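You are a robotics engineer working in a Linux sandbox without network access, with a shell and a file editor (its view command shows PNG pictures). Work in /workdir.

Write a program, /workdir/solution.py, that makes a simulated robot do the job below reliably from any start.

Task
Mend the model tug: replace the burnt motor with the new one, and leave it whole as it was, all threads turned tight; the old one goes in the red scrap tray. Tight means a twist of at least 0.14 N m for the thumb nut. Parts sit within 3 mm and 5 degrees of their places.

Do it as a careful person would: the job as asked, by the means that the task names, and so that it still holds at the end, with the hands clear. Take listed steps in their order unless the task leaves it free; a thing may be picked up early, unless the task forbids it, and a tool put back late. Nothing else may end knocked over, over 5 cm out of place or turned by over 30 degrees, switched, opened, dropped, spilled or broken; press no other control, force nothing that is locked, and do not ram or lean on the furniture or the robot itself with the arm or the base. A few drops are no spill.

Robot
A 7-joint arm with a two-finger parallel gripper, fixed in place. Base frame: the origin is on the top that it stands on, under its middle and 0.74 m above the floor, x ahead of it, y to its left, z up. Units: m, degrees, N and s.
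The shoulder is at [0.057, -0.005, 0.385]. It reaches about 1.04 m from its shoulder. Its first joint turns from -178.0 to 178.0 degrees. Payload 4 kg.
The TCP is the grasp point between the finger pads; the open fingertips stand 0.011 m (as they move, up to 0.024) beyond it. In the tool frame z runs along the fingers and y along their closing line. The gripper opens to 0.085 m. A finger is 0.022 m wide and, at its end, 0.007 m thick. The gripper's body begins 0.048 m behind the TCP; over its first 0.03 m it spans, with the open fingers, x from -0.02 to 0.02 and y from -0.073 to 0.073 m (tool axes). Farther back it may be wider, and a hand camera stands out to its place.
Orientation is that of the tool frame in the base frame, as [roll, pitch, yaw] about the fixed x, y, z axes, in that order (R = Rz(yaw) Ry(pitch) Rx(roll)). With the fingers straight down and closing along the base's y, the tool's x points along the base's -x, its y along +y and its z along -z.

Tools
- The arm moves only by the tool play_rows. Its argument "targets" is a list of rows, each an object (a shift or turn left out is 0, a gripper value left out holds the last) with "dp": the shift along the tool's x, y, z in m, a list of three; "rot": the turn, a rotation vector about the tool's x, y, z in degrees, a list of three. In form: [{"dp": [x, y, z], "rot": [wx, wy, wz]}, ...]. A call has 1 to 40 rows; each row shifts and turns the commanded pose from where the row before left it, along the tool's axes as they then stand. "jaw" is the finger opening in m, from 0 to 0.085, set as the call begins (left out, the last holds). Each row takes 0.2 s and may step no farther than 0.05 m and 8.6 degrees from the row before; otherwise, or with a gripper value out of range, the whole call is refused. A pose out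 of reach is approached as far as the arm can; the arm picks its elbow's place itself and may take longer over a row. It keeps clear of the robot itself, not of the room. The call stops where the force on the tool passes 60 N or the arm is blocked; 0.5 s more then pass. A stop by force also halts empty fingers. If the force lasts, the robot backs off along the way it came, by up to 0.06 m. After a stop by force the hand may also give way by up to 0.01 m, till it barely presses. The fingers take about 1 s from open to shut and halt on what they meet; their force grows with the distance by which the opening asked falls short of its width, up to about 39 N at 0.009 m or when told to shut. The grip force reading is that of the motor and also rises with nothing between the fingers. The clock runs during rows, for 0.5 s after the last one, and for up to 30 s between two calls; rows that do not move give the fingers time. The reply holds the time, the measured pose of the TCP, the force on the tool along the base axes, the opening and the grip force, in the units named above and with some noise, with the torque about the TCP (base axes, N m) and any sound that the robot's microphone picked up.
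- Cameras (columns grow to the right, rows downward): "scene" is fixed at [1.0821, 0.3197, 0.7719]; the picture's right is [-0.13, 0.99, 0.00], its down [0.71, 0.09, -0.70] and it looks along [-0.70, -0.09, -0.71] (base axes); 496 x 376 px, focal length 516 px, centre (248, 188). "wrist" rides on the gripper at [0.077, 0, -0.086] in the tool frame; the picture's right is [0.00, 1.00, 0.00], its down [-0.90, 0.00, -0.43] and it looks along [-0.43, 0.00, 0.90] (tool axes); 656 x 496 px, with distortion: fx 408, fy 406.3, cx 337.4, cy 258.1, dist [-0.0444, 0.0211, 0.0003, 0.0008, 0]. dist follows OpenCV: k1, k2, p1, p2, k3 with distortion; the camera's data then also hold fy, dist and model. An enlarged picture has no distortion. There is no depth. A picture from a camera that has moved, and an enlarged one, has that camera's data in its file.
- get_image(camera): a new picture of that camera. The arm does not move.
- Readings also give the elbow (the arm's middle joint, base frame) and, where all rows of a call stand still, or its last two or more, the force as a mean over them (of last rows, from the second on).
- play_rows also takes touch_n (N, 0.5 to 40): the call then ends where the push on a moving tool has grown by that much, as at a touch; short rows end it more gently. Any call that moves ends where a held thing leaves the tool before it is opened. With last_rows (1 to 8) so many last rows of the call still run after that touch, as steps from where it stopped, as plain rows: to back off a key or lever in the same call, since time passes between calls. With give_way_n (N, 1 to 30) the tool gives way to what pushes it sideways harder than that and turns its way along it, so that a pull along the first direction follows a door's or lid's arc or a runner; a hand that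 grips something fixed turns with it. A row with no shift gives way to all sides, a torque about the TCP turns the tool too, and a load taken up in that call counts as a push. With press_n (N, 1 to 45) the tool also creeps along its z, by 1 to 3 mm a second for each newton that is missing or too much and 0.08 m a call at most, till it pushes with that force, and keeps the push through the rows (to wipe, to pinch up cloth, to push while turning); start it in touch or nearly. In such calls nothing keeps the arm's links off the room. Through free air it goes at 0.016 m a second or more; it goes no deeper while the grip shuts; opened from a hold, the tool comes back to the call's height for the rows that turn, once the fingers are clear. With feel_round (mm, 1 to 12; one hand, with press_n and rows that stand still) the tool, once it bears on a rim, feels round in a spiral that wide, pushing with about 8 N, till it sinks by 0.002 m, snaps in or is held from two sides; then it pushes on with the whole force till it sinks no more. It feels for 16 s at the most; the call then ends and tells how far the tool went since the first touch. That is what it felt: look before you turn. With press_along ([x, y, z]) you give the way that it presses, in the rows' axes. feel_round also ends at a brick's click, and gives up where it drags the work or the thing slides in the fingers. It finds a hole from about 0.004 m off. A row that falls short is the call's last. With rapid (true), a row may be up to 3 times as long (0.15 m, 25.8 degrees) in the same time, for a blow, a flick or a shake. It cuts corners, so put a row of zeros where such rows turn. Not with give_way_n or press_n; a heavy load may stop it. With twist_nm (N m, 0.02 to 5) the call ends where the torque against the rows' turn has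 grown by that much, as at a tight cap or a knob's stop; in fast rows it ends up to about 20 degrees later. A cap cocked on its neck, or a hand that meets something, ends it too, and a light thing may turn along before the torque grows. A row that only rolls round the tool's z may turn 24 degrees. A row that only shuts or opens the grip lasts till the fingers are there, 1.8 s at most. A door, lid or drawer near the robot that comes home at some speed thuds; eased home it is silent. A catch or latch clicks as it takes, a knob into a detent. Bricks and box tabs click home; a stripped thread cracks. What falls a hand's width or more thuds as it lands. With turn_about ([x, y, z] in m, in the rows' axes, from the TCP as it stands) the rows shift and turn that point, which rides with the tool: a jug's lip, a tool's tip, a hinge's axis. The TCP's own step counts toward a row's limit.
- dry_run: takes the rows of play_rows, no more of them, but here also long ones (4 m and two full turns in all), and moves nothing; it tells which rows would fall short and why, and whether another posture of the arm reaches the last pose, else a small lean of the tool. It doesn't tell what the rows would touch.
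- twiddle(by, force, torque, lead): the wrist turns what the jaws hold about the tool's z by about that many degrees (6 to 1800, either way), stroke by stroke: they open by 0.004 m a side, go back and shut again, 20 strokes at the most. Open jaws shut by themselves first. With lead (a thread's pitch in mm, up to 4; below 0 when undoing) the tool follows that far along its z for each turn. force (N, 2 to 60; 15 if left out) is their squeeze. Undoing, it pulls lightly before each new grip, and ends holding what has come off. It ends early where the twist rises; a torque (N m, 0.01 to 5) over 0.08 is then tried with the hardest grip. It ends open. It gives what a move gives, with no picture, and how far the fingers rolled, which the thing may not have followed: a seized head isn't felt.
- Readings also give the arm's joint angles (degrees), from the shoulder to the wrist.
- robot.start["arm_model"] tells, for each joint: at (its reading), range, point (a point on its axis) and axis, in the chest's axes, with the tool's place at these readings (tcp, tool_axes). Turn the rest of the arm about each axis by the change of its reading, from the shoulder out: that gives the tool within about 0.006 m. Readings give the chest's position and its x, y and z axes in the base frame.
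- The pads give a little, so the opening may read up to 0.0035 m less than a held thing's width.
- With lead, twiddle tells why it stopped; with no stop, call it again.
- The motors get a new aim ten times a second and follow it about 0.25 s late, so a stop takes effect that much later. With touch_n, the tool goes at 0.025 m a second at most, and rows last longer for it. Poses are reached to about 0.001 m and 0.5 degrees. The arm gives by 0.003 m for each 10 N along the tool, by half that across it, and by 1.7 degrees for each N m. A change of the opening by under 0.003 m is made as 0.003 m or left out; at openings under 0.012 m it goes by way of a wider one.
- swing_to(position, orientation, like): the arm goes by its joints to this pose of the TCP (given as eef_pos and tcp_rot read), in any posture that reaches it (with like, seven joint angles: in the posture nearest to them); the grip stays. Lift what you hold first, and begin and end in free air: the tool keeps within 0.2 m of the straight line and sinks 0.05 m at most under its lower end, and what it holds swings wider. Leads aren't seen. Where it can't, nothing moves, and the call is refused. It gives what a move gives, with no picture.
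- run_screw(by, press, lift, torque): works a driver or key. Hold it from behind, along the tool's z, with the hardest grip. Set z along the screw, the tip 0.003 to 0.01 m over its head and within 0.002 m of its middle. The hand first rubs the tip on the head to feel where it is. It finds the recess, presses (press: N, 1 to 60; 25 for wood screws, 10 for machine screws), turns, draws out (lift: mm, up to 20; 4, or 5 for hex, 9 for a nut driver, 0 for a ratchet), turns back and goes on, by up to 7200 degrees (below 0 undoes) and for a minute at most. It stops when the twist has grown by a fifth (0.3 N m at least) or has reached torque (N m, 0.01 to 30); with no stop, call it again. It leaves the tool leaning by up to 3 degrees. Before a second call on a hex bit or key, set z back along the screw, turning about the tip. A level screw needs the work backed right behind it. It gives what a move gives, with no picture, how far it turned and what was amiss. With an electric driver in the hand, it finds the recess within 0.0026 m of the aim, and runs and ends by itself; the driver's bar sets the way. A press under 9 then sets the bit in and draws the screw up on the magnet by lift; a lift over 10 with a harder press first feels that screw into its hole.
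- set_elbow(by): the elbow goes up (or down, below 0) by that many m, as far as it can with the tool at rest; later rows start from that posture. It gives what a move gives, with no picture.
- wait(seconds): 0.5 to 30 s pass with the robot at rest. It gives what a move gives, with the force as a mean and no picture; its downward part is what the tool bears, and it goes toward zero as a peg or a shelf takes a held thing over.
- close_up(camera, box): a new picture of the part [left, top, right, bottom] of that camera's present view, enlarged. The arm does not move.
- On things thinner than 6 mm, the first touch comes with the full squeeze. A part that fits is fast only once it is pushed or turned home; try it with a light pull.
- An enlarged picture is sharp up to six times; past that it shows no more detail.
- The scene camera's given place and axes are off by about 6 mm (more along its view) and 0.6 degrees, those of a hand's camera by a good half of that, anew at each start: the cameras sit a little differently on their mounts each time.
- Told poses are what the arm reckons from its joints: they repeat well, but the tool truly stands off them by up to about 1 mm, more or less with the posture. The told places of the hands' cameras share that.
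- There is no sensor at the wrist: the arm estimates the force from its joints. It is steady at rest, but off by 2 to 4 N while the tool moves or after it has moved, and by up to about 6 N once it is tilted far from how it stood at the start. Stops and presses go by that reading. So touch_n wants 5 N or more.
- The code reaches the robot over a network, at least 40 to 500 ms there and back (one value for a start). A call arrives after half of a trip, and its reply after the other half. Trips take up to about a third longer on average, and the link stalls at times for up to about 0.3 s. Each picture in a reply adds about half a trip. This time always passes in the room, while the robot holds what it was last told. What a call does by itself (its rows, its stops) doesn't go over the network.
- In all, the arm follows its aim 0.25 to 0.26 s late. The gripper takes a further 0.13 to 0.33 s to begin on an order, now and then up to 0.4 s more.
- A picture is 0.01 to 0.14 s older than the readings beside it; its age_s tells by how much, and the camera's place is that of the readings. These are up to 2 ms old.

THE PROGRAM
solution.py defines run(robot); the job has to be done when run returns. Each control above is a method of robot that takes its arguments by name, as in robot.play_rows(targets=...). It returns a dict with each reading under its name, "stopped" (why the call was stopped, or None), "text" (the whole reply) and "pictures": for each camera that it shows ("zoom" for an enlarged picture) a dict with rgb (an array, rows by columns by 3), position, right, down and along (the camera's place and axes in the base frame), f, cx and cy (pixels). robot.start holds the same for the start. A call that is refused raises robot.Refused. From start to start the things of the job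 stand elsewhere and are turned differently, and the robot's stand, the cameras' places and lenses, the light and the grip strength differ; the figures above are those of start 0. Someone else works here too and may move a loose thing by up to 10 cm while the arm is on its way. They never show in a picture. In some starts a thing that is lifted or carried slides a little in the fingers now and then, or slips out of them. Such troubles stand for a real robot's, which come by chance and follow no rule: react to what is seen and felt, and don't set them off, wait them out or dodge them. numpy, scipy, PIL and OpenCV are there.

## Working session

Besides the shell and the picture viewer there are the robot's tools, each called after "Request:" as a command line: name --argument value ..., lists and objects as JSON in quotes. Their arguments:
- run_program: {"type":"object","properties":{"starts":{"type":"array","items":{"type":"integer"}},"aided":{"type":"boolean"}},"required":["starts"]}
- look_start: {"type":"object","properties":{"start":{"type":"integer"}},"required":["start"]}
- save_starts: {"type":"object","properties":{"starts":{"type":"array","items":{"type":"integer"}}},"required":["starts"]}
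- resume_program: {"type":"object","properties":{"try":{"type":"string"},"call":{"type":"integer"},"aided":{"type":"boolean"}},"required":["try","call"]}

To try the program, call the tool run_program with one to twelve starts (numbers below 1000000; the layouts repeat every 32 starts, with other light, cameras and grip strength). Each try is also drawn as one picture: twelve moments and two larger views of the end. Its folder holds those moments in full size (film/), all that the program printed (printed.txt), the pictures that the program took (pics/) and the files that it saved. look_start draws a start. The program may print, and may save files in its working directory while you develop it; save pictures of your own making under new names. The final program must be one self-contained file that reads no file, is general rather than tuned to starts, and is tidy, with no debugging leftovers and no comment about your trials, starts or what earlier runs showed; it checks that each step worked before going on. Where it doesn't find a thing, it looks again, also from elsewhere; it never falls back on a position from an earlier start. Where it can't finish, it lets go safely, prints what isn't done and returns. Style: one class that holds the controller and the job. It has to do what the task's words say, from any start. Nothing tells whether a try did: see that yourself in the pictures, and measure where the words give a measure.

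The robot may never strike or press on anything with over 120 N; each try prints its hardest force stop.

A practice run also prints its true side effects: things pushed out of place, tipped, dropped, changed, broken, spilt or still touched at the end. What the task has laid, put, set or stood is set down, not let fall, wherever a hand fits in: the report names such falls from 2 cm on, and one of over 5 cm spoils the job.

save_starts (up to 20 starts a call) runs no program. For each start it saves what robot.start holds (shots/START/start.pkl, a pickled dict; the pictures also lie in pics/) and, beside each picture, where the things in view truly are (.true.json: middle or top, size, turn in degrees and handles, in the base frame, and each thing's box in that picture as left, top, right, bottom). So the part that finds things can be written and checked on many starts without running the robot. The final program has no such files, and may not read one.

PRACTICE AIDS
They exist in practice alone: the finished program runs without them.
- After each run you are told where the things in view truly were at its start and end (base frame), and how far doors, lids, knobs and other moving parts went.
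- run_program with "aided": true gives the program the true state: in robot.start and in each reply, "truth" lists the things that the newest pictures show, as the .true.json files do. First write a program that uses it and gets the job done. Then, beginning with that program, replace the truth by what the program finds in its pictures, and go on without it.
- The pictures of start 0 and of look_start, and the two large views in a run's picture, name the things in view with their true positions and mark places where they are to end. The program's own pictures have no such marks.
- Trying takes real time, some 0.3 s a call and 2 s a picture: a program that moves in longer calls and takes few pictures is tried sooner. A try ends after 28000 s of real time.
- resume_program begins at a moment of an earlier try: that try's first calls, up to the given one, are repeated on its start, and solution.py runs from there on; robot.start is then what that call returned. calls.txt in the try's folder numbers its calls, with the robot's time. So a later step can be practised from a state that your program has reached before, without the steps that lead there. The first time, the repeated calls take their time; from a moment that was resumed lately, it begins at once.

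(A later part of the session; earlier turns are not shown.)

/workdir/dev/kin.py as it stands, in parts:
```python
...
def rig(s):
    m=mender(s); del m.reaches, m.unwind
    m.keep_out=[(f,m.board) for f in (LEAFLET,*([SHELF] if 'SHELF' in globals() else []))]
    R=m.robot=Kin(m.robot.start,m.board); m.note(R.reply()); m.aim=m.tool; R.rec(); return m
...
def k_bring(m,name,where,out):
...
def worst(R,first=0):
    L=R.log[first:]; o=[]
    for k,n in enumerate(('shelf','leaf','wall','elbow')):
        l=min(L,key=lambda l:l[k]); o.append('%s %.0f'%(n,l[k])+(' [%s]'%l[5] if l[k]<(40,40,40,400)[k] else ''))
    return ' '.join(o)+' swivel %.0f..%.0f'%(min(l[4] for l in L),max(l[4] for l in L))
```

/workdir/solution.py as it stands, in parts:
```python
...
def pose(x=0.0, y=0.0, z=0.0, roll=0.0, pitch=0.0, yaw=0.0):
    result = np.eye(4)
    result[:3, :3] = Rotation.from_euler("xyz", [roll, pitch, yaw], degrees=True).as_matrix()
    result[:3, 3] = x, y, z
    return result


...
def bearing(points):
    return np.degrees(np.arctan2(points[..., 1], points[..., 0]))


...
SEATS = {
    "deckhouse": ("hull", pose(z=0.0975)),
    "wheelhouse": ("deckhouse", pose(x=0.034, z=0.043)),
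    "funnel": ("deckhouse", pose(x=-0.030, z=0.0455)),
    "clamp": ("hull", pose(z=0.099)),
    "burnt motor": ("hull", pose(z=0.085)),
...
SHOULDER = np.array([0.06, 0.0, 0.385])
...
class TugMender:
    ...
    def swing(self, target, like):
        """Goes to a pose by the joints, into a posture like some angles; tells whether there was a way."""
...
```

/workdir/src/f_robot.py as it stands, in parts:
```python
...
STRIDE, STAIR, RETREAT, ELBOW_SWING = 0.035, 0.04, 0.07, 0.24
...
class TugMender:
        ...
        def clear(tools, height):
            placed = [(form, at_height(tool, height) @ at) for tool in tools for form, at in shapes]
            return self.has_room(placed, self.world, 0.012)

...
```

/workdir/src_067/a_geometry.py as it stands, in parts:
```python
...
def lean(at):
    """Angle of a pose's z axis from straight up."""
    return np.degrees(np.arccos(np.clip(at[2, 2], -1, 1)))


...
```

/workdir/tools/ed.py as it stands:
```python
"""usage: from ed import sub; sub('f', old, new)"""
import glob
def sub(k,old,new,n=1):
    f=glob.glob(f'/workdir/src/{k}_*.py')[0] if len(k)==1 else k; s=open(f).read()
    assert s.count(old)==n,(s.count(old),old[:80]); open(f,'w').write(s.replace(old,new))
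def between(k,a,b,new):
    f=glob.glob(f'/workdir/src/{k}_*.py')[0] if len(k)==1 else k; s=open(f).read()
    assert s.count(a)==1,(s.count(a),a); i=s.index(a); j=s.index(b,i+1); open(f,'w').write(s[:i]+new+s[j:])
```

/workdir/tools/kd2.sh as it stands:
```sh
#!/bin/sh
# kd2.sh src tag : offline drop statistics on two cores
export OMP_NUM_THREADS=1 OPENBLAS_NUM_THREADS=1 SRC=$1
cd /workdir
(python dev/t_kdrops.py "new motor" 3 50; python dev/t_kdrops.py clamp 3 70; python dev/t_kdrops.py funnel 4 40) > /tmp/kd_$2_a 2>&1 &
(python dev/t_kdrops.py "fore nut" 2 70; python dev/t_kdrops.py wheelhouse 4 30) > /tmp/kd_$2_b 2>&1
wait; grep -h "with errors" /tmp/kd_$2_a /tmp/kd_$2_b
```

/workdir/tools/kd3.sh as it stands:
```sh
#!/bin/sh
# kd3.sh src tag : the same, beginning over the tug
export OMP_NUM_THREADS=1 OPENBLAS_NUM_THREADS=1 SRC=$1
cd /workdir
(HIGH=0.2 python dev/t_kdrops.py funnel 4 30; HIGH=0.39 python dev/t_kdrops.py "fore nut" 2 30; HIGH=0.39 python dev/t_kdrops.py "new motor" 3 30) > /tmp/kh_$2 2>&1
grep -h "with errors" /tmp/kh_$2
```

```bash
cd /workdir; cat /tmp/kh_new | cut -c1-400; grep -A1 "^[0-9]" /tmp/kd_old_a /tmp/kd_old_b | grep -B1 "STUCK\|LOOP\|!" | cut -c1-330
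cat > /tmp/f.py <<'E'
exec(open('/workdir/dev/kin.py').read())
import warnings; warnings.filterwarnings('ignore')
m=rig(16); R=m.robot; H=m.board; print(H[:3,3],bearing(H[:3,0])); w=m.world
m.swing(H@pose(z=.197,roll=180),[float(bearing(H[:3,3]-SHOULDER)),30,0,90,0,60,0])
w['burnt motor']=H@pose(.235,.05,.024); w['new motor']=H@SEATS['new motor'][1]
w['funnel']=H@pose(-.1272,-.0546,.0237,58.2,90,0); out=[]; print(k_bring(m,'funnel','seat',out),out,R.ev,worst(R))
E
SRC=src_067 python /tmp/f.py; SRC=src python /tmp/f.py
```

```text
3 s 4 (147 95 30|180) shelf 125 leaf 25 [funnel>seat] wall 209 elbow 395 [funnel>seat] swivel -52..38 
      (130 -110 24|90) t39/51 y288/-334 | (120 -110 30|0) t32/58 y43/-305 | deckhouse t0/0 y-110/-145 swing
16 s 30 (-71 76 24|90) shelf 83 leaf 29 [funnel>seat] wall 131 elbow 451 swivel -9..39 
      (-70 110 30|0) t39/51 y274/176 | deckhouse t0/0 y110/-145 swing
funnel 30 of 30 with errors 0 moves 2.20 shelf<5: 0 leaf<5: 0 min [ 40.  25. 105. 320.] time [ 4.73 11.53 26.6 ]
11 s 9 (62 -55 21|90) shelf 252 leaf 339 wall 441 elbow 634 swivel -4..9 
      way | STUCK swing
fore nut 29 of 30 with errors 0 moves 2.30 shelf<5: 0 leaf<5: 0 min [ 54.  68. 142. 358.] time [ 1.92 10.52 33.01]
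8 s 3 (-302 25 30|90) shelf 246 leaf 276 wall 471 elbow 578 swivel -6..4 
      way | STUCK swing
17 s 12 (83 91 22|90) shelf 100 leaf 18 [new motor>seat] wall 173 elbow 480 swivel -12..31 
      (-80 -110 20|0) t39/51 y292/-362 4s | hull t0/0 y-110/0 swing
28 s 8 (71 -76 20|0) shelf 192 leaf 279 wall 388 elbow 554 swivel -14..17 
      (90 -120 20|0) t16/16 y-141/-205 | !the arm did not get ther | (90 -120 20|0) t16/16 y-141/-205 | !the arm did not get ther | (90 -120 20|0) t16/16 y-160/-92 | hull t0/0 y-120/-0 swing short short swing short swing
new motor 29 of 30 with errors 1 moves 2.10 shelf<5: 0 leaf<5: 0 min [ 42.  18. 147. 401.] time [2.42 5.48 8.7 ]
/tmp/kd_old_a:8 s 3 (-302 25 30|90) shelf 246 leaf 276 wall 471 elbow 578 swivel -6..4 
/tmp/kd_old_a-      way | STUCK 
--
/tmp/kd_old_a:22 s 5 (-145 -18 14|180) shelf 252 leaf 339 wall 477 elbow 736 swivel -13..5 
/tmp/kd_old_a-      way | STUCK 
/tmp/kd_old_a:24 s 4 (-156 27 14|180) shelf 32 [clamp>seat] leaf 105 wall 183 elbow 483 swivel -13..44 
/tmp/kd_old_a-      (-170 -110 60|90) t32/58 y219/-311 | !the arm has no room to g | (-170 -110 60|90) t32/58 y219/-311 | !the arm has no room to g | (-170 -110 60|90) t32/58 y219/-311 | !the arm has no room to g | drag | (-220 -110 60|90) t45/45 y-223/121 | (-220 -110 14|0) t45/45 y-338/-272 | hull t0/0 y-110/-0 e e swing e e s
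/tmp/kd_old_a:60 s 8 (-126 -9 14|180) shelf 197 leaf 290 wall 389 elbow 725 swivel -7..6 
/tmp/kd_old_a-      way | STUCK 
/tmp/kd_old_a:62 s 16 (143 35 14|180) shelf 202 leaf 265 wall 381 elbow 618 swivel -12..7 
/tmp/kd_old_a-      way | STUCK 
--
/tmp/kd_old_b:11 s 9 (62 -55 21|90) shelf 262 leaf 339 wall 441 elbow 634 swivel -4..9 
/tmp/kd_old_b-      way | STUCK 
--
/tmp/kd_old_b:54 s 9 (-71 -55 21|90) shelf 240 leaf 349 wall 441 elbow 680 swivel -3..6 
/tmp/kd_old_b-      way | STUCK 
/tmp/kd_old_b:58 s 28 (-13 -57 21|90) shelf 252 leaf 346 wall 441 elbow 623 swivel -5..9 
/tmp/kd_old_b-      way | (-40 -160 36|0) t0/0 y-145/-160 | STUCK 
/tmp/kd_old_b:68 s 9 (-53 -55 17|0) shelf 247 leaf 348 wall 441 elbow 669 swivel -4..8 
/tmp/kd_old_b-      way | STUCK 
[ 0.51 -0.14  0.  ] 0.0
True ['deckhouse t64/26 y-307/72', '!the arm did not get ther', 'deckhouse t64/26 y-307/72', '!the arm did not get ther', 'deckhouse t64/26 y-307/72', '!the arm did not get ther', '(-130 -110 30|0) t45/45 y-259/-226', '!the arm did not get ther', '(-130 -110 30|0) t45/45 y-259/-226', '!the arm did not get ther', '(-130 -110 30|0) t45/45 y-259/-226', '!the arm did not get ther', 'drag', 'deckhouse t64/26 y-307/72'] ['swing', 'short', 'short', 'swing', 'short', 'swing', 'short', 'swing', 'short', 'swing', 'short', 'swing', 'short', 'swing'] shelf 187 leaf 273 wall 378 elbow 365 [funnel>seat] swivel -48..3
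[ 0.51 -0.14  0.  ] 0.0
True ['deckhouse t64/26 y-307/72', '!the arm did not get ther', 'deckhouse t64/26 y-307/72', '!the arm did not get ther', 'deckhouse t64/26 y-307/72', '!the arm did not get ther', '(-130 -110 30|0) t45/45 y-259/-226', 'deckhouse t0/0 y-110/-0'] ['swing', 'short', 'short', 'swing', 'short', 'short', 'swing', 'short', 'short', 'swing'] shelf 170 leaf 273 wall 375 elbow 383 [funnel>seat] swivel -43..13
```

```bash
cd /workdir && cat >> /tmp/f.py <<'E'
E
sed -i 's/^w\[.funnel.\]=/note=m.note\ndef note2(r):\n    note(r); print("   ",rel(m,m.tool),"swivel %.0f"%swiv(R.q),np.degrees(R.q).round().astype(int).tolist(),"SHORT"*("out of reach" in r)); return r\nm.note=note2\n&/' /tmp/f.py; python /tmp/f.py | cut -c1-150 | head -40
```

```text
[ 0.51 -0.14  0.  ] 0.0
    (-28 -51 197|156) swivel -17 [-40, 52, -20, 74, 7, 79, 68] 
    (-28 -51 157|156) swivel -17 [-39, 55, -19, 75, 7, 74, 68] 
    (-48 -80 157|140) swivel -27 [-46, 69, -27, 56, 10, 97, 100] 
    (-48 -80 117|140) swivel -27 [-46, 72, -26, 56, 11, 94, 100] 
    (-62 -98 117|129) swivel -33 [-48, 82, -31, 41, 12, 109, 121] 
    (-62 -98 77|129) swivel -33 [-48, 86, -30, 38, 13, 108, 123] 
    (-79 -105 77|123) swivel -21 [-46, 89, -17, 31, 1, 116, 144] SHORT
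    (-86 -99 271|127) swivel -22 [-51, 65, -22, 49, -3, 117, 138] SHORT
    (-31 10 400|180) swivel -1 [-18, 19, 0, 85, 0, 76, 0] 
    (-41 -30 400|163) swivel -6 [-31, 32, -7, 68, -2, 97, 46] 
    (-41 -30 200|163) swivel -6 [-31, 43, -7, 86, -1, 67, 48] 
    (-48 -49 200|153) swivel -11 [-38, 51, -13, 75, 1, 80, 69] 
    (-48 -49 160|153) swivel -12 [-37, 54, -12, 77, 1, 76, 69] 
    (-56 -68 160|143) swivel -18 [-43, 63, -18, 64, 3, 90, 90] 
    (-56 -68 120|143) swivel -18 [-43, 66, -18, 64, 4, 87, 91] 
    (-69 -96 120|128) swivel -28 [-48, 80, -25, 42, 8, 109, 122] 
    (-69 -96 80|128) swivel -28 [-47, 84, -25, 40, 8, 107, 123] 
    (-89 -115 83|122) swivel -28 [-51, 89, -25, 33, 5, 115, 152] SHORT
    (-96 -108 273|126) swivel -26 [-55, 65, -26, 50, -2, 116, 146] SHORT
    (-31 10 400|180) swivel -1 [-18, 19, 0, 85, 0, 76, 0] 
    (-41 -30 400|163) swivel -6 [-31, 32, -7, 68, -2, 97, 46] 
    (-41 -30 200|163) swivel -6 [-31, 43, -7, 86, -1, 67, 48] 
    (-48 -49 200|153) swivel -11 [-38, 51, -13, 75, 1, 80, 69] 
    (-48 -49 160|153) swivel -12 [-37, 54, -12, 77, 1, 76, 69] 
    (-56 -68 160|143) swivel -18 [-43, 63, -18, 64, 3, 90, 90] 
    (-56 -68 120|143) swivel -18 [-43, 66, -18, 64, 4, 87, 91] 
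    (-69 -96 120|128) swivel -28 [-48, 80, -25, 42, 8, 109, 122] 
    (-69 -96 80|128) swivel -28 [-47, 84, -25, 40, 8, 107, 123] 
    (-89 -115 83|122) swivel -28 [-51, 89, -25, 33, 5, 115, 152] SHORT
    (-96 -108 273|126) swivel -26 [-55, 65, -26, 50, -2, 116, 146] SHORT
    (-31 10 400|180) swivel -1 [-18, 19, 0, 85, 0, 76, 0] 
    (-50 -44 400|161) swivel 1 [-27, 32, 5, 67, -8, 99, -3] 
    (-50 -44 200|161) swivel 1 [-27, 43, 4, 86, -9, 69, 0] 
    (-60 -65 200|154) swivel 3 [-31, 49, 5, 77, -11, 80, -2] 
    (-60 -65 160|154) swivel 3 [-31, 52, 5, 78, -11, 75, -1] 
    (-71 -86 160|146) swivel 4 [-35, 58, 6, 70, -13, 86, -4] 
    (-71 -86 120|146) swivel 4 [-35, 62, 6, 70, -14, 83, -3] 
    (-90 -115 120|135) swivel 5 [-40, 71, 8, 56, -16, 99, -8] 
    (-90 -115 86|135) swivel 5 [-40, 74, 8, 55, -16, 96, -8] 
```

```bash
cd /workdir && HIGH=0.39 python dev/t_kdrops.py "new motor" 3 30 28 2>&1 | cut -c1-170 | sed -n 1,45p
```

```text
      look new motor (71 -76 250|180) swivel 0 [-65, 44, 2, 70, -2, 66, 1] pred 0 [] 
      look new motor (71 -76 220|180) swivel 0 [-65, 46, 2, 72, -2, 62, 1] pred 0 [] 
      look new motor (85 -82 220|170) swivel -10 [-70, 56, -9, 52, 7, 82, 46] pred 50 [] 
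      look new motor (85 -82 104|170) swivel -10 [-70, 64, -9, 57, 8, 69, 46] pred 50 [] 
      look new motor (85 -82 200|170) swivel -10 [-70, 57, -9, 53, 7, 80, 46] pred 50 [] 
      look new motor (71 -76 200|180) swivel 9 [-59, 47, 14, 74, -12, 60, -42] pred -50 [] 
      look new motor (71 -76 105|180) swivel 9 [-60, 55, 13, 77, -14, 49, -40] pred -50 [] 
      look new motor (-0 0 390|180) swivel -4 [-64, 25, -4, 77, 2, 78, 15] pred 16 ['swing'] 
      new motor>seat (66 -82 383|164) swivel -10 [-71, 56, -6, 24, 0, 116, -18] pred -15 ['short'] SHORT
      new motor>seat (59 -79 395|164) swivel -10 [-71, 54, -7, 25, 0, 116, -18] pred -15 ['short'] SHORT
      new motor>seat (-45 13 400|180) swivel -1 [-61, 19, 0, 85, 0, 76, 0] pred -0 ['swing'] 
      new motor>seat (63 -81 391|164) swivel -11 [-71, 55, -6, 23, 0, 117, -18] pred -15 ['short'] SHORT
      new motor>seat (60 -79 397|164) swivel -10 [-71, 54, -7, 24, 0, 117, -18] pred -15 ['short'] 
      new motor>seat (-45 13 400|180) swivel -1 [-61, 19, 0, 85, 0, 76, 0] pred -0 ['swing'] 
      new motor>seat (56 -94 400|164) swivel -12 [-85, 36, -15, 60, -7, 81, 79] pred 82 ['swing'] 
      new motor>seat (56 -94 73|164) swivel -14 [-85, 59, -14, 83, -6, 38, 88] pred 82 ['swing'] 
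      new motor>seat (56 -94 38|164) swivel -14 [-85, 62, -14, 82, -6, 34, 89] pred 82 ['swing'] 
      new motor>seat (56 -94 38|164) swivel -14 [-85, 62, -14, 82, -6, 34, 89] pred 82 ['swing'] 
      new motor>seat (56 -94 53|164) swivel -14 [-85, 61, -14, 83, -6, 36, 88] pred 82 ['swing'] 
      new motor>seat (56 -94 63|164) swivel -14 [-85, 60, -14, 83, -6, 37, 88] pred 82 ['swing'] 
      new motor>seat (67 -114 63|164) swivel 4 [-68, 55, 7, 94, -29, 18, 38] pred 12 ['swing'] 
      new motor>seat (67 -114 38|164) swivel 3 [-69, 57, 5, 94, -30, 15, 39] pred 12 ['swing'] 
      new motor>seat (67 -114 38|164) swivel 3 [-69, 57, 5, 94, -30, 15, 39] pred 12 ['swing'] 
      new motor>seat (67 -114 73|164) swivel 5 [-67, 53, 8, 94, -29, 19, 37] pred 12 ['swing'] 
      new motor>seat (67 -114 74|164) swivel 5 [-67, 53, 8, 94, -29, 19, 37] pred 12 ['swing'] 
      new motor>seat (90 -120 74|180) swivel 17 [-60, 63, 21, 68, -23, 53, 24] pred 10 ['swing'] 
      new motor>seat (90 -120 39|180) swivel 16 [-60, 66, 20, 68, -24, 50, 25] pred 10 ['swing'] 
      new motor>seat (90 -120 39|180) swivel 16 [-60, 66, 20, 68, -24, 50, 25] pred 10 ['swing'] 
      new motor>seat (90 -120 54|180) swivel 17 [-60, 65, 20, 68, -24, 51, 25] pred 10 ['swing'] 
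      new motor>seat (90 -120 154|180) swivel 17 [-59, 56, 22, 67, -21, 61, 23] pred 10 ['swing'] 
      new motor>seat (-0 0 154|180) swivel 11 [-50, 42, 18, 98, -18, 43, 32] pred 16 ['swing'] 
      new motor>seat (-0 0 129|180) swivel 11 [-50, 45, 17, 98, -19, 40, 33] pred 16 ['swing'] 
      new motor>seat (-0 0 104|180) swivel 11 [-51, 48, 16, 99, -20, 37, 34] pred 16 ['swing'] 
      new motor>seat (-0 0 104|180) swivel 11 [-51, 48, 16, 99, -20, 37, 34] pred 16 ['swing'] 
      new motor>seat (-0 0 139|180) swivel 11 [-50, 44, 18, 98, -19, 41, 32] pred 16 ['swing'] 
28 s 8 (71 -76 20|0) shelf 192 leaf 279 wall 388 elbow 554 swivel -14..17 
      (90 -120 20|0) t16/16 y-141/-205 | !the arm did not get ther | (90 -120 20|0) t16/16 y-141/-205 | !the arm did not get ther | (90 -120 20|0) t16/16 y-160/-92 | hull
new motor 1 of 30 with errors 1 moves 6.00 shelf<5: 0 leaf<5: 0 min [192. 279. 388. 554.] time [7.89 7.89 7.89]
```

```bash
cd /workdir && PYTHONPATH=tools python - <<'E'
from ed import sub
sub('f','''        A hand that leans comes down in stages on the way, as the wrist can't bend that far high up.
''','''        A hand that leans or is high up comes down in stages on the way, so that the wrist need not bend too far.
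''')
sub('f','''            while lean(tool) < 165 and level - STAIR > floor and clear(way[index:], level - STAIR):
''','''            while (lean(tool) < 165 or level > 0.33) and level - STAIR > floor and clear(way[index:], level - STAIR):
''')
sub('f','''        for _ in range(14):
            try:
                if not self.held:''','''        for _ in range(20):
            try:
                if not self.held:''')
E
HIGH=0.39 python dev/t_kdrops.py "new motor" 3 30 28 2>&1 | tail -2 | cut -c1-200; tools/kd2.sh src new
```

```text
      new motor>seat (-0 0 139|180) swivel -2 [-62, 43, -1, 98, 1, 39, 15] pred 16 ['swing'] 
new motor 1 of 30 with errors 0 moves 2.00 shelf<5: 0 leaf<5: 0 min [216. 282. 389. 477.] time [3.62 3.62 3.62]
new motor 49 of 50 with errors 0 moves 1.92 shelf<5: 0 leaf<5: 0 min [ 27.  18. 142. 368.] time [1.73 4.45 8.77]
clamp 67 of 70 with errors 1 moves 2.76 shelf<5: 0 leaf<5: 0 min [ 35.  43. 118. 414.] time [2.12 3.2  9.77]
funnel 40 of 40 with errors 0 moves 2.08 shelf<5: 0 leaf<5: 0 min [ 35.  25.  98. 321.] time [ 4.48 12.64 30.98]
fore nut 66 of 70 with errors 0 moves 2.23 shelf<5: 0 leaf<5: 0 min [ 31.  17. 149. 339.] time [ 1.89 15.14 34.65]
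wheelhouse 30 of 30 with errors 0 moves 2.40 shelf<5: 0 leaf<5: 0 min [ 38.  34.  89. 336.] time [1.79 3.03 4.65]
```

```bash
cd /workdir && cat tools/build.sh && ls && diff -r src src_067 | head -200
```

```text
#!/bin/sh
# build.sh [dev [scenario.py]]
cd /workdir && cat src/[a-f]_*.py > solution.py
if [ "$1" = dev ]; then cat dev/debug.py $2 >> solution.py; fi
python -m py_compile solution.py && rm -rf __pycache__
cand_067.py
dev
final_051.py
final_067.py
pics
runs
shots
solution.py
src
src_034
src_041
src_045
src_051
src_061
src_065
src_067
start0
tools
view
diff -r src/f_robot.py src_067/f_robot.py
5c5
< STRIDE, STAIR, RETREAT, ELBOW_SWING = 0.035, 0.04, 0.07, 0.24
---
> STRIDE, RETREAT, ELBOW_SWING = 0.035, 0.07, 0.24
141c141
<         for _ in range(20):
---
>         for _ in range(14):
467,476c467,468
<         """Measures the hull anew, and how far up its stud a nut stands.
< 
<         From close by the hull's fit can slip along its rail, so its former pose stays if that suits the nut far better.
<         """
<         def with_hull_at(hull):
<             self.relocate("hull", hull)
<             return best(refit([view], name, raised(self.seat_of(name), z * MM), self.world, (0.2, 0.2, 2, 0, 0, 0))
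<                         for z in (0, 2, 4, 6))
< 
<         view, former = self.look(), self.world["hull"]
---
>         """Measures the hull anew, and how far up its stud a nut stands."""
>         view = self.look()
478,480c470,472
<         latest = self.world["hull"]
<         score, at = with_hull_at(former if with_hull_at(former)[0] > with_hull_at(latest)[0] + 0.08 else latest)
<         if score < SURE - 0.05:
---
>         score, at = best(refit([view], name, raised(self.seat_of(name), z * MM), self.world, (0.2, 0.2, 2, 0, 0, 0))
>                          for z in (0, 2, 4, 6))
>         if score < SURE:
509d500
<             self.lose(name)
609,610c600,601
<     def relocate(self, name, at, but=None):
<         self.world.update({other: at @ place for other, place in self.group(name).items() if other != but})
---
>     def relocate(self, name, at):
>         self.world.update({other: at @ place for other, place in self.group(name).items()})
737c728
<                         self.relocate(name, at, but=found)
---
>                         self.relocate(name, at)
791d781
<         A hand that leans or is high up comes down in stages on the way, so that the wrist need not bend too far.
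794,797d783
<         def clear(tools, height):
<             placed = [(form, at_height(tool, height) @ at) for tool in tools for form, at in shapes]
<             return self.has_room(placed, self.world, 0.012)
< 
803,804c789
<         floor = max(target[2, 3], 0.2 * bool(self.missing))
<         level, stage = max(self.aim[2, 3], floor), []
---
>         level = max(self.aim[2, 3], target[2, 3], 0.2 * bool(self.missing))
806c791,792
<             level = next((z for z in np.arange(level, 0.28, 0.005) if clear([tool], z)), level)
---
>             level = next((z for z in np.arange(level, 0.28, 0.005) if self.has_room(
>                 [(form, at_height(tool, z) @ at) for form, at in shapes], self.world, 0.012)), level)
809,817c795
<         for index, tool in enumerate(way[:-1]):
<             stage.append(at_height(tool, level))
<             while (lean(tool) < 165 or level > 0.33) and level - STAIR > floor and clear(way[index:], level - STAIR):
<                 level -= STAIR
<             if level < stage[-1][2, 3] - MM:
<                 self.fly(stage, **jaw)
<                 self.fly([at_height(tool, level)])
<                 stage = []
<         self.fly(stage + [at_height(way[-1], level)], **jaw)
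---
>         self.fly([at_height(tool, level) for tool in way], **jaw)
```

```bash
cd /workdir && sh tools/build.sh && grep -c "DEV ONLY" solution.py; awk 'length>120' solution.py | wc -l; wc -l solution.py; cp solution.py final_069.py; rm -rf src_069; cp -r src src_069; python -m pyflakes solution.py 2>&1 | head
```

```text
0
0
2029 solution.py
python3.13: No module named pyflakes
```

```bash
cd /workdir && sed -n 1,330p src/f_robot.py
```

```text
# ---------------------------------------------------------------- the robot and its job

STRIDE, STAIR, RETREAT, ELBOW_SWING = 0.035, 0.04, 0.07, 0.24
PITCH = 1.0 * MM
THREAD = 6.0 * MM
STROKE = 315
NUT_WIDTH, NUT_OPENING = 21 * MM, 33 * MM
# Heights over its seat (mm) at which a part is lined up; the last is just clear of what it goes onto.
STATIONS = {"deckhouse": (60, 13), "wheelhouse": (22, 12), "funnel": (23, 13), "clamp": (32, 22),
            "new motor": (25, 15), "fore nut": (18, 8), "aft nut": (18, 8)}
# Half the length, half the width and the range of heights of the room on top of a thing.
DECKS = {"hull": (0.14, 0.05, 0.06, 0.2), "deckhouse": (0.064, 0.029, 0.025, 0.055)}
DECK_BERTHS = {"fore nut": pose(0.086, 0, 0.079), "aft nut": pose(-0.086, 0, 0.079)}


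class TugMender:
    """Keeps track of where every thing is, moves the arm and does the job.

    InterruptedError tells of a mishap after which a step is tried again;
    any other error ends the job.
    """

    def __init__(self, robot):
        self.robot = robot
        self.world = {}
        self.missing = {}
        self.held, self.load, self.width = None, {}, 0.0
        self.mount, self.board = np.eye(4), None
        self.bare = np.zeros(CELLS.shape[:2], bool)
        self.fixtures, self.keep_out = [(ROBOT_STAND, np.eye(4))], []
        self.shunned, self.cramped, self.sides = [], False, [0, 130, -130]
        self.note(robot.start)
        self.aim = self.tool

    # ------------------------------------------------------------ the job

    def run(self):
        steps = [("find the tug, the tray and the new motor", self.survey),
                 ("take the deckhouse off", lambda: self.move_deckhouse("aside")),
                 ("take the fore nut off", lambda: self.bring("fore nut", "aside")),
                 ("take the aft nut off", lambda: self.bring("aft nut", "aside")),
                 ("take the clamp off", lambda: self.bring("clamp", "aside")),
                 ("lay the burnt motor in the tray", lambda: self.bring("burnt motor", "tray")),
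                 ("put the new motor in", lambda: self.bring("new motor", "seat")),
                 ("put the clamp back", lambda: self.bring("clamp", "seat")),
                 ("screw the fore nut on", lambda: self.screw_on("fore nut")),
                 ("screw the aft nut on", lambda: self.screw_on("aft nut")),
                 ("tighten the nuts", self.tighten_nuts),
                 ("put the deckhouse back", lambda: self.move_deckhouse("seat"))]
        for index, (_, step) in enumerate(steps):
            try:
                self.insist(step, 4)
            except Exception as reason:
                print(f"Stopped: {reason}. Not done:", "; ".join(words for words, _ in steps[index:]))
                break
        else:
            print("The tug is mended.")
        self.stand_clear()

    def insist(self, step, times):
        """Tries a step till it passes without a mishap."""
        for _ in range(times):
            try:
                self.find_missing()
                return step()
            except InterruptedError as mishap:
                print(f"Trying again: {mishap}.")
        raise RuntimeError("the same step failed too often")

    def survey(self):
        """Finds the tug, sets the hand camera right by it and finds the tray and the new motor."""
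        scene, tug = self.spot_tug()
        self.board, self.keep_out = tug, [(LEAFLET, tug), (SHELF, tug)]
        self.world = {"hull": tug}
        for name, (parent, seat) in SEATS.items():
            if name != "new motor":
                self.world[name] = self.world[parent] @ seat
        self.pass_mast()
        self.unwind()
        self.fly([at_height(self.aim, 0.32)])
        self.travel(tug @ pose(z=0.32, roll=180), 0.085)
        views = [self.look()]
        score, closer = find_tug(views[0], tug)
        if score < 0.4:
            raise InterruptedError("the tug is not where it seemed to be")
        for yaw in (-80, 80, 0):
            self.travel(closer @ pose(z=0.215, roll=180, yaw=yaw))
            views.append(self.look())
        mount, exact, misfit = calibrate(views, closer)
        if misfit > 1.2:
            raise InterruptedError("the views of the tug don't agree")
        self.mount, self.board = mount, exact
        self.relocate("hull", exact)
        self.fixtures += [(BOARD, exact), (TABLE, exact)]
        self.keep_out = [(LEAFLET, exact), (SHELF, exact)]
        self.bare = np.any([mat_in_view(view, carry(exact, CELLS)) for view in views], 0)
        scene.at = exact @ inverse(tug) @ scene.at
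        for name in ("tray", "new motor"):
            at = best(guess for view in (scene, views[0]) for guess in self.sightings([view], name, (BOARD, exact)))[1]
            self.missing[name] = (exact if at is None else at, {})

    def spot_tug(self):
        """A view from afar and the tug's pose in it; the arm swings aside to give other views."""
        for swing in (0, 50, -100, 150, -200):
            if swing:
                self.travel(shifted(pose(yaw=swing) @ shifted(self.aim, -SHOULDER), SHOULDER))
            for camera in ("scene", "wrist"):
                view = self.look(camera)
                score, tug = find_tug(view)
                if score > 0.6:
                    return view, tug
        raise RuntimeError("the tug is nowhere to be seen")

    def move_deckhouse(self, where):
        self.bring("deckhouse", where)
        for name in ("wheelhouse", "funnel"):
            self.bring(name, "seat")

    def stand_clear(self):
        """Sets down what is held and lifts the open hand away."""
        try:
            if self.held:
                self.put(self.held, *self.plan(self.held, None)[1:])
        except Exception as mishap:
            print(f"Setting down on the spot: {mishap}.")
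        try:
            if self.held:
                self.lower(at_height(self.aim, MAT_TOP), (8,))
                self.let_go(self.width + 0.012)
            self.fly([at_height(self.aim, max(0.26, self.aim[2, 3]))])
        except (InterruptedError, self.robot.Refused) as mishap:
            print(f"The hand may not be clear: {mishap}.")

    # ------------------------------------------------------------ bringing things to their places

    def bring(self, name, where):
        """Gets a thing to its seat, into the tray, aside or apart from the rest, by way of other grips if need be."""
        failures, clearings = 0, 0
        for _ in range(20):
            try:
                if not self.held:
                    self.find_missing()
                    if self.is_at(name, where):
                        return
                    if self.on_stud(name):
                        self.unscrew(name)
                stuck = self.held and (self.missing or failures > 1)
                move = self.plan(name, None if stuck else where)
                if move:
                    if not self.held:
                        self.pick(name, move[0])
                    self.put(name, *move[1:])
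                    if stuck:
                        self.lose(name)
                elif where == "apart":
                    return
                elif not self.drag(name):
                    clearings += 1
                    if clearings > 3:
                        break
                    self.make_way(name)
                failures = 0
            except InterruptedError as mishap:
                failures = failures + 1 if self.held else 0
                print(f"Trying again: {mishap}.")
        raise RuntimeError(f"the {name} would not go to its place")

    def is_at(self, name, where):
        at = self.world[name]
        if where == "tray":
            inside = carry(inverse(self.world["tray"]) @ at, PARTS[name].form.outer)
            return (abs(inside[:, :2]) < (0.058, 0.043)).all() and inside[:, 2].min() < TRAY_FLOOR + 0.004
        if where == "aside":
            berthed = name in DECK_BERTHS and distance(at, self.world["hull"] @ DECK_BERTHS[name]) < 0.012
            return tipped(name, at) < 3 and (berthed or height_range(name, at)[0] < MAT_TOP + 0.002)
        if where == "apart":
            return all(gap(PARTS[name].form, at, PARTS[other].form, place, 0.04) >= 0.04
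                       for other, place in self.obstacles(name).items() if PARTS[other].pinches)
        if name in STUDS:
            return self.on_stud(name)
        off, angle = mismatch(name, at, self.seat_of(name))
        return off < 2.2 * MM and angle < 3.5

    def on_stud(self, name):
        if name not in STUDS:
            return False
        at = inverse(self.seat_of(name)) @ self.world[name]
        return np.linalg.norm(at[:2, 3]) < 3 * MM and abs(at[2, 3] - THREAD / 2) < THREAD and lean(at) < 15

    def seat_of(self, name):
        parent, seat = SEATS[name]
        return self.world[parent] @ seat

    def places(self, name, at, where):
        """Where a thing may be put from a pose: (cost, the thing that it is put on or None, pose on that)."""
        thing = PARTS[name]
        ways = [turn @ rest for rest in thing.rests if round(lean(rest)) % 90 == 0 for turn in ROUND]
        if where == "seat":
            parent, seat = SEATS[name]
            return [(0, parent, raised(seat, THREAD * (name in STUDS)) @ twin) for twin in thing.twins]
        if where == "tray":
            return [(abs(x) + tipped(name, way) / 2, "tray", resting(thing.form, pose(x * MM) @ way, TRAY_FLOOR))
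                    for way in ways for x in (0, -15, 15) if abs(way[2, 0]) < 0.5]
        if where == "aside" and name in DECK_BERTHS and at[2, 3] > DECK_TOP:
            return [(0, "hull", DECK_BERTHS[name] @ twin) for twin in thing.twins]
        steepest = {"aside": 1, "apart": 1, "more upright": tipped(name, at) - 40, "mat": 181}[where]
        ways = [way for way in ways if tipped(name, way) < steepest]
        spots = free_spots(name, at, ways, self.obstacles(name), self.board, self.bare)
        return [(cost, None, spot) for cost, spot in spots]

    def plan(self, name, where):
        """The easiest move that the arm can make: (grip, the thing to put it on, pose on that), or None.

        It leads to the goal, or else to a spot on the mat with a way on; what is held may go to any spot.
        """
        self.unwind()
        ways_on = [(where, None), ("more upright", where), ("mat", where)]
        for goals in ways_on * bool(where) + [("mat", None)] * bool(self.held):
            move = self.easiest_move(name, self.things()[name], self.held and self.grip(), *goals, ask_arm=True)
            if move:
                return move
        if self.held:
            raise RuntimeError(f"there is no room to set the {name} down")
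        return None

    def easiest_move(self, name, at, hold, where, then=None, ask_arm=False):
        """The easiest move for which the hand has room, from a pose and any grip or a given hold, or None.

        If a later goal is named, the thing has to get on to that from its place, or at least be set more upright.
        """
        places = self.places(name, at, where)
        grips = [hold] if hold else grips_for(name, at) if places else []
        if not (places and grips):
            return None
        poses = np.array([self.placed(parent, place) for _, parent, place in places])
        starts = np.array([at @ grip.at for grip in grips])
        ends = poses[:, None] @ np.array([inverse(grip.twin) @ grip.at for grip in grips])
        rolls = self.roll_now() if hold else last_joint(starts)
        costs, drops = placing_costs(name, poses, grips, ends, rolls, where == "seat", self.board)
        costs += np.add.outer([cost for cost, *_ in places], [grip.cost for grip in grips])
        costs += 0 if hold else strain(starts, 66, self.board) + self.aversion(starts)
        can_pick = cache(lambda index: hold or self.access(name, at, grips[index], slanting=True))
        can_stay = cache(lambda goal: where == "seat" or self.fits(name, poses[goal]))
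        leads_on = cache(lambda goal: not then or any(self.easiest_move(name, poses[goal], None, later)
                                                      for later in (then, "more upright")))
        left, dead_ends, refusals = np.isfinite(costs), np.zeros(len(poses), bool), 0
        pairs = (divmod(flat, len(grips)) for flat in np.argsort(costs, None)[:left.sum()])
        for goal, index in islice(((goal, index) for goal, index in pairs
                                   if left[goal, index] and can_pick(index) and can_stay(goal)), 2000):
            grip, (_, parent, place) = grips[index], places[goal]
            if refusals > 25 or not self.access(name, poses[goal] @ inverse(grip.twin), grip, drops[goal, index]):
                continue
            if not leads_on(goal):
                dead_ends[goal], same_face = True, poses[:, 2, :3] @ poses[goal, 2, :3] > 0.9
                left[dead_ends | same_face & (dead_ends[same_face].sum() >= 40)] = False
            elif not ask_arm or self.reaches([starts[index]] * (not hold) + [ends[goal, index]]):
                return grip, parent, place @ inverse(grip.twin)
            else:
                end_too_far = hold or self.reaches([starts[index]])
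                left &= ~(alike(ends, ends[goal, index]) if end_too_far else alike(starts, starts[index]))
                refusals += 1
        return None

    def grip(self):
        return SimpleNamespace(at=inverse(self.load[self.held]), twin=np.eye(4), width=self.width, cost=0.0)

    def placed(self, parent, place):
        return self.world[parent] @ place if parent else place

    def aversion(self, tools):
        """Extra cost of grips like those that have failed."""
        failures = sum(alike(tools, other) for other in self.shunned)
        return np.where(failures < 3, 15 * failures, np.inf)

    def access(self, name, at, grip, drop=0.0, slanting=False):
        """How the hand gets to a thing at a pose and away: (its opening, the way out), or None.

        The way out is straight up or else, if it may be slanting, back along the fingers or flatter still.
        """
        others = self.obstacles(name)
        things = others | {other: at @ place for other, place in self.group(name).items()}
        tool = raised(at @ grip.at, drop)
        if not self.has_room([(hand_shapes(round(grip.width / MM))[1], tool)], others, MM):
            return None
        for way in [UP] + [-tool[:3, 2], unit(-tool[:3, 2] * (1, 1, 0.3))] * slanting:
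            shifts = [way * share * RETREAT for share in (0, 0.15, 0.35, 0.65, 1)]
            shifts += [shifts[-1] + UP * height for height in (0.04, 0.08) if way is not UP]
            load = [(PARTS[name].form, shifted(at, shift)) for shift in shifts[2:]]
            if at[2, 3] > DECK_TOP or self.riders(name) or self.has_room(load, others, 2 * MM, wary=False):
                for opening in np.minimum(grip.width + np.array([0.016, 0.008]), 0.085):
                    hand = hand_shapes(round(opening / MM))[1]
                    if self.has_room([(hand, shifted(tool, shift)) for shift in shifts], things, MM):
                        return opening, way
        return None

    def fits(self, name, at):
        return self.has_room([(PARTS[name].form, raised(at, 3 * MM))], self.obstacles(name), 2 * MM, wary=False)

    def obstacles(self, name):
        """All that is in the way of a thing; what is missing may still be where it was."""
        things = self.world | {other: last @ place for last, group in self.missing.values()
                               for other, place in group.items()}
        return {other: at for other, at in things.items() if other not in self.group(name)}

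    def has_room(self, shapes, things, margin, wary=True):
        obstacles = [(PARTS[name].form, at) for name, at in things.items()] + self.fixtures + self.keep_out * wary
        return all(gap(*placed, *obstacle, margin) >= margin for placed in shapes for obstacle in obstacles)

    def reaches(self, tools):
        """Asks the arm whether it gets to some poses in turn, each from above."""
        path, joint = [self.aim], self.joint
        for tool in tools:
            path += between(path[-1], raised(tool, 0.08), joint, 6) + [tool, raised(tool, 0.08)]
            joint = last_joint(tool)
        try:
            return "would fall short" not in self.robot.dry_run(targets=rows_through(path))
        except self.robot.Refused:
            return False

    def pick(self, name, grip):
        """Grips a thing and draws it out of where it sits."""
        planned = self.world[name] @ grip.at
        opening, way = self.access(name, self.world[name], grip, slanting=True)
        hover = way * (self.headroom(name, planned, grip.width) if way is UP else RETREAT)
        self.shunned.append(planned)
        self.travel(shifted(planned, hover), opening)
        view = self.look()
        if name in self.riders("hull"):
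```

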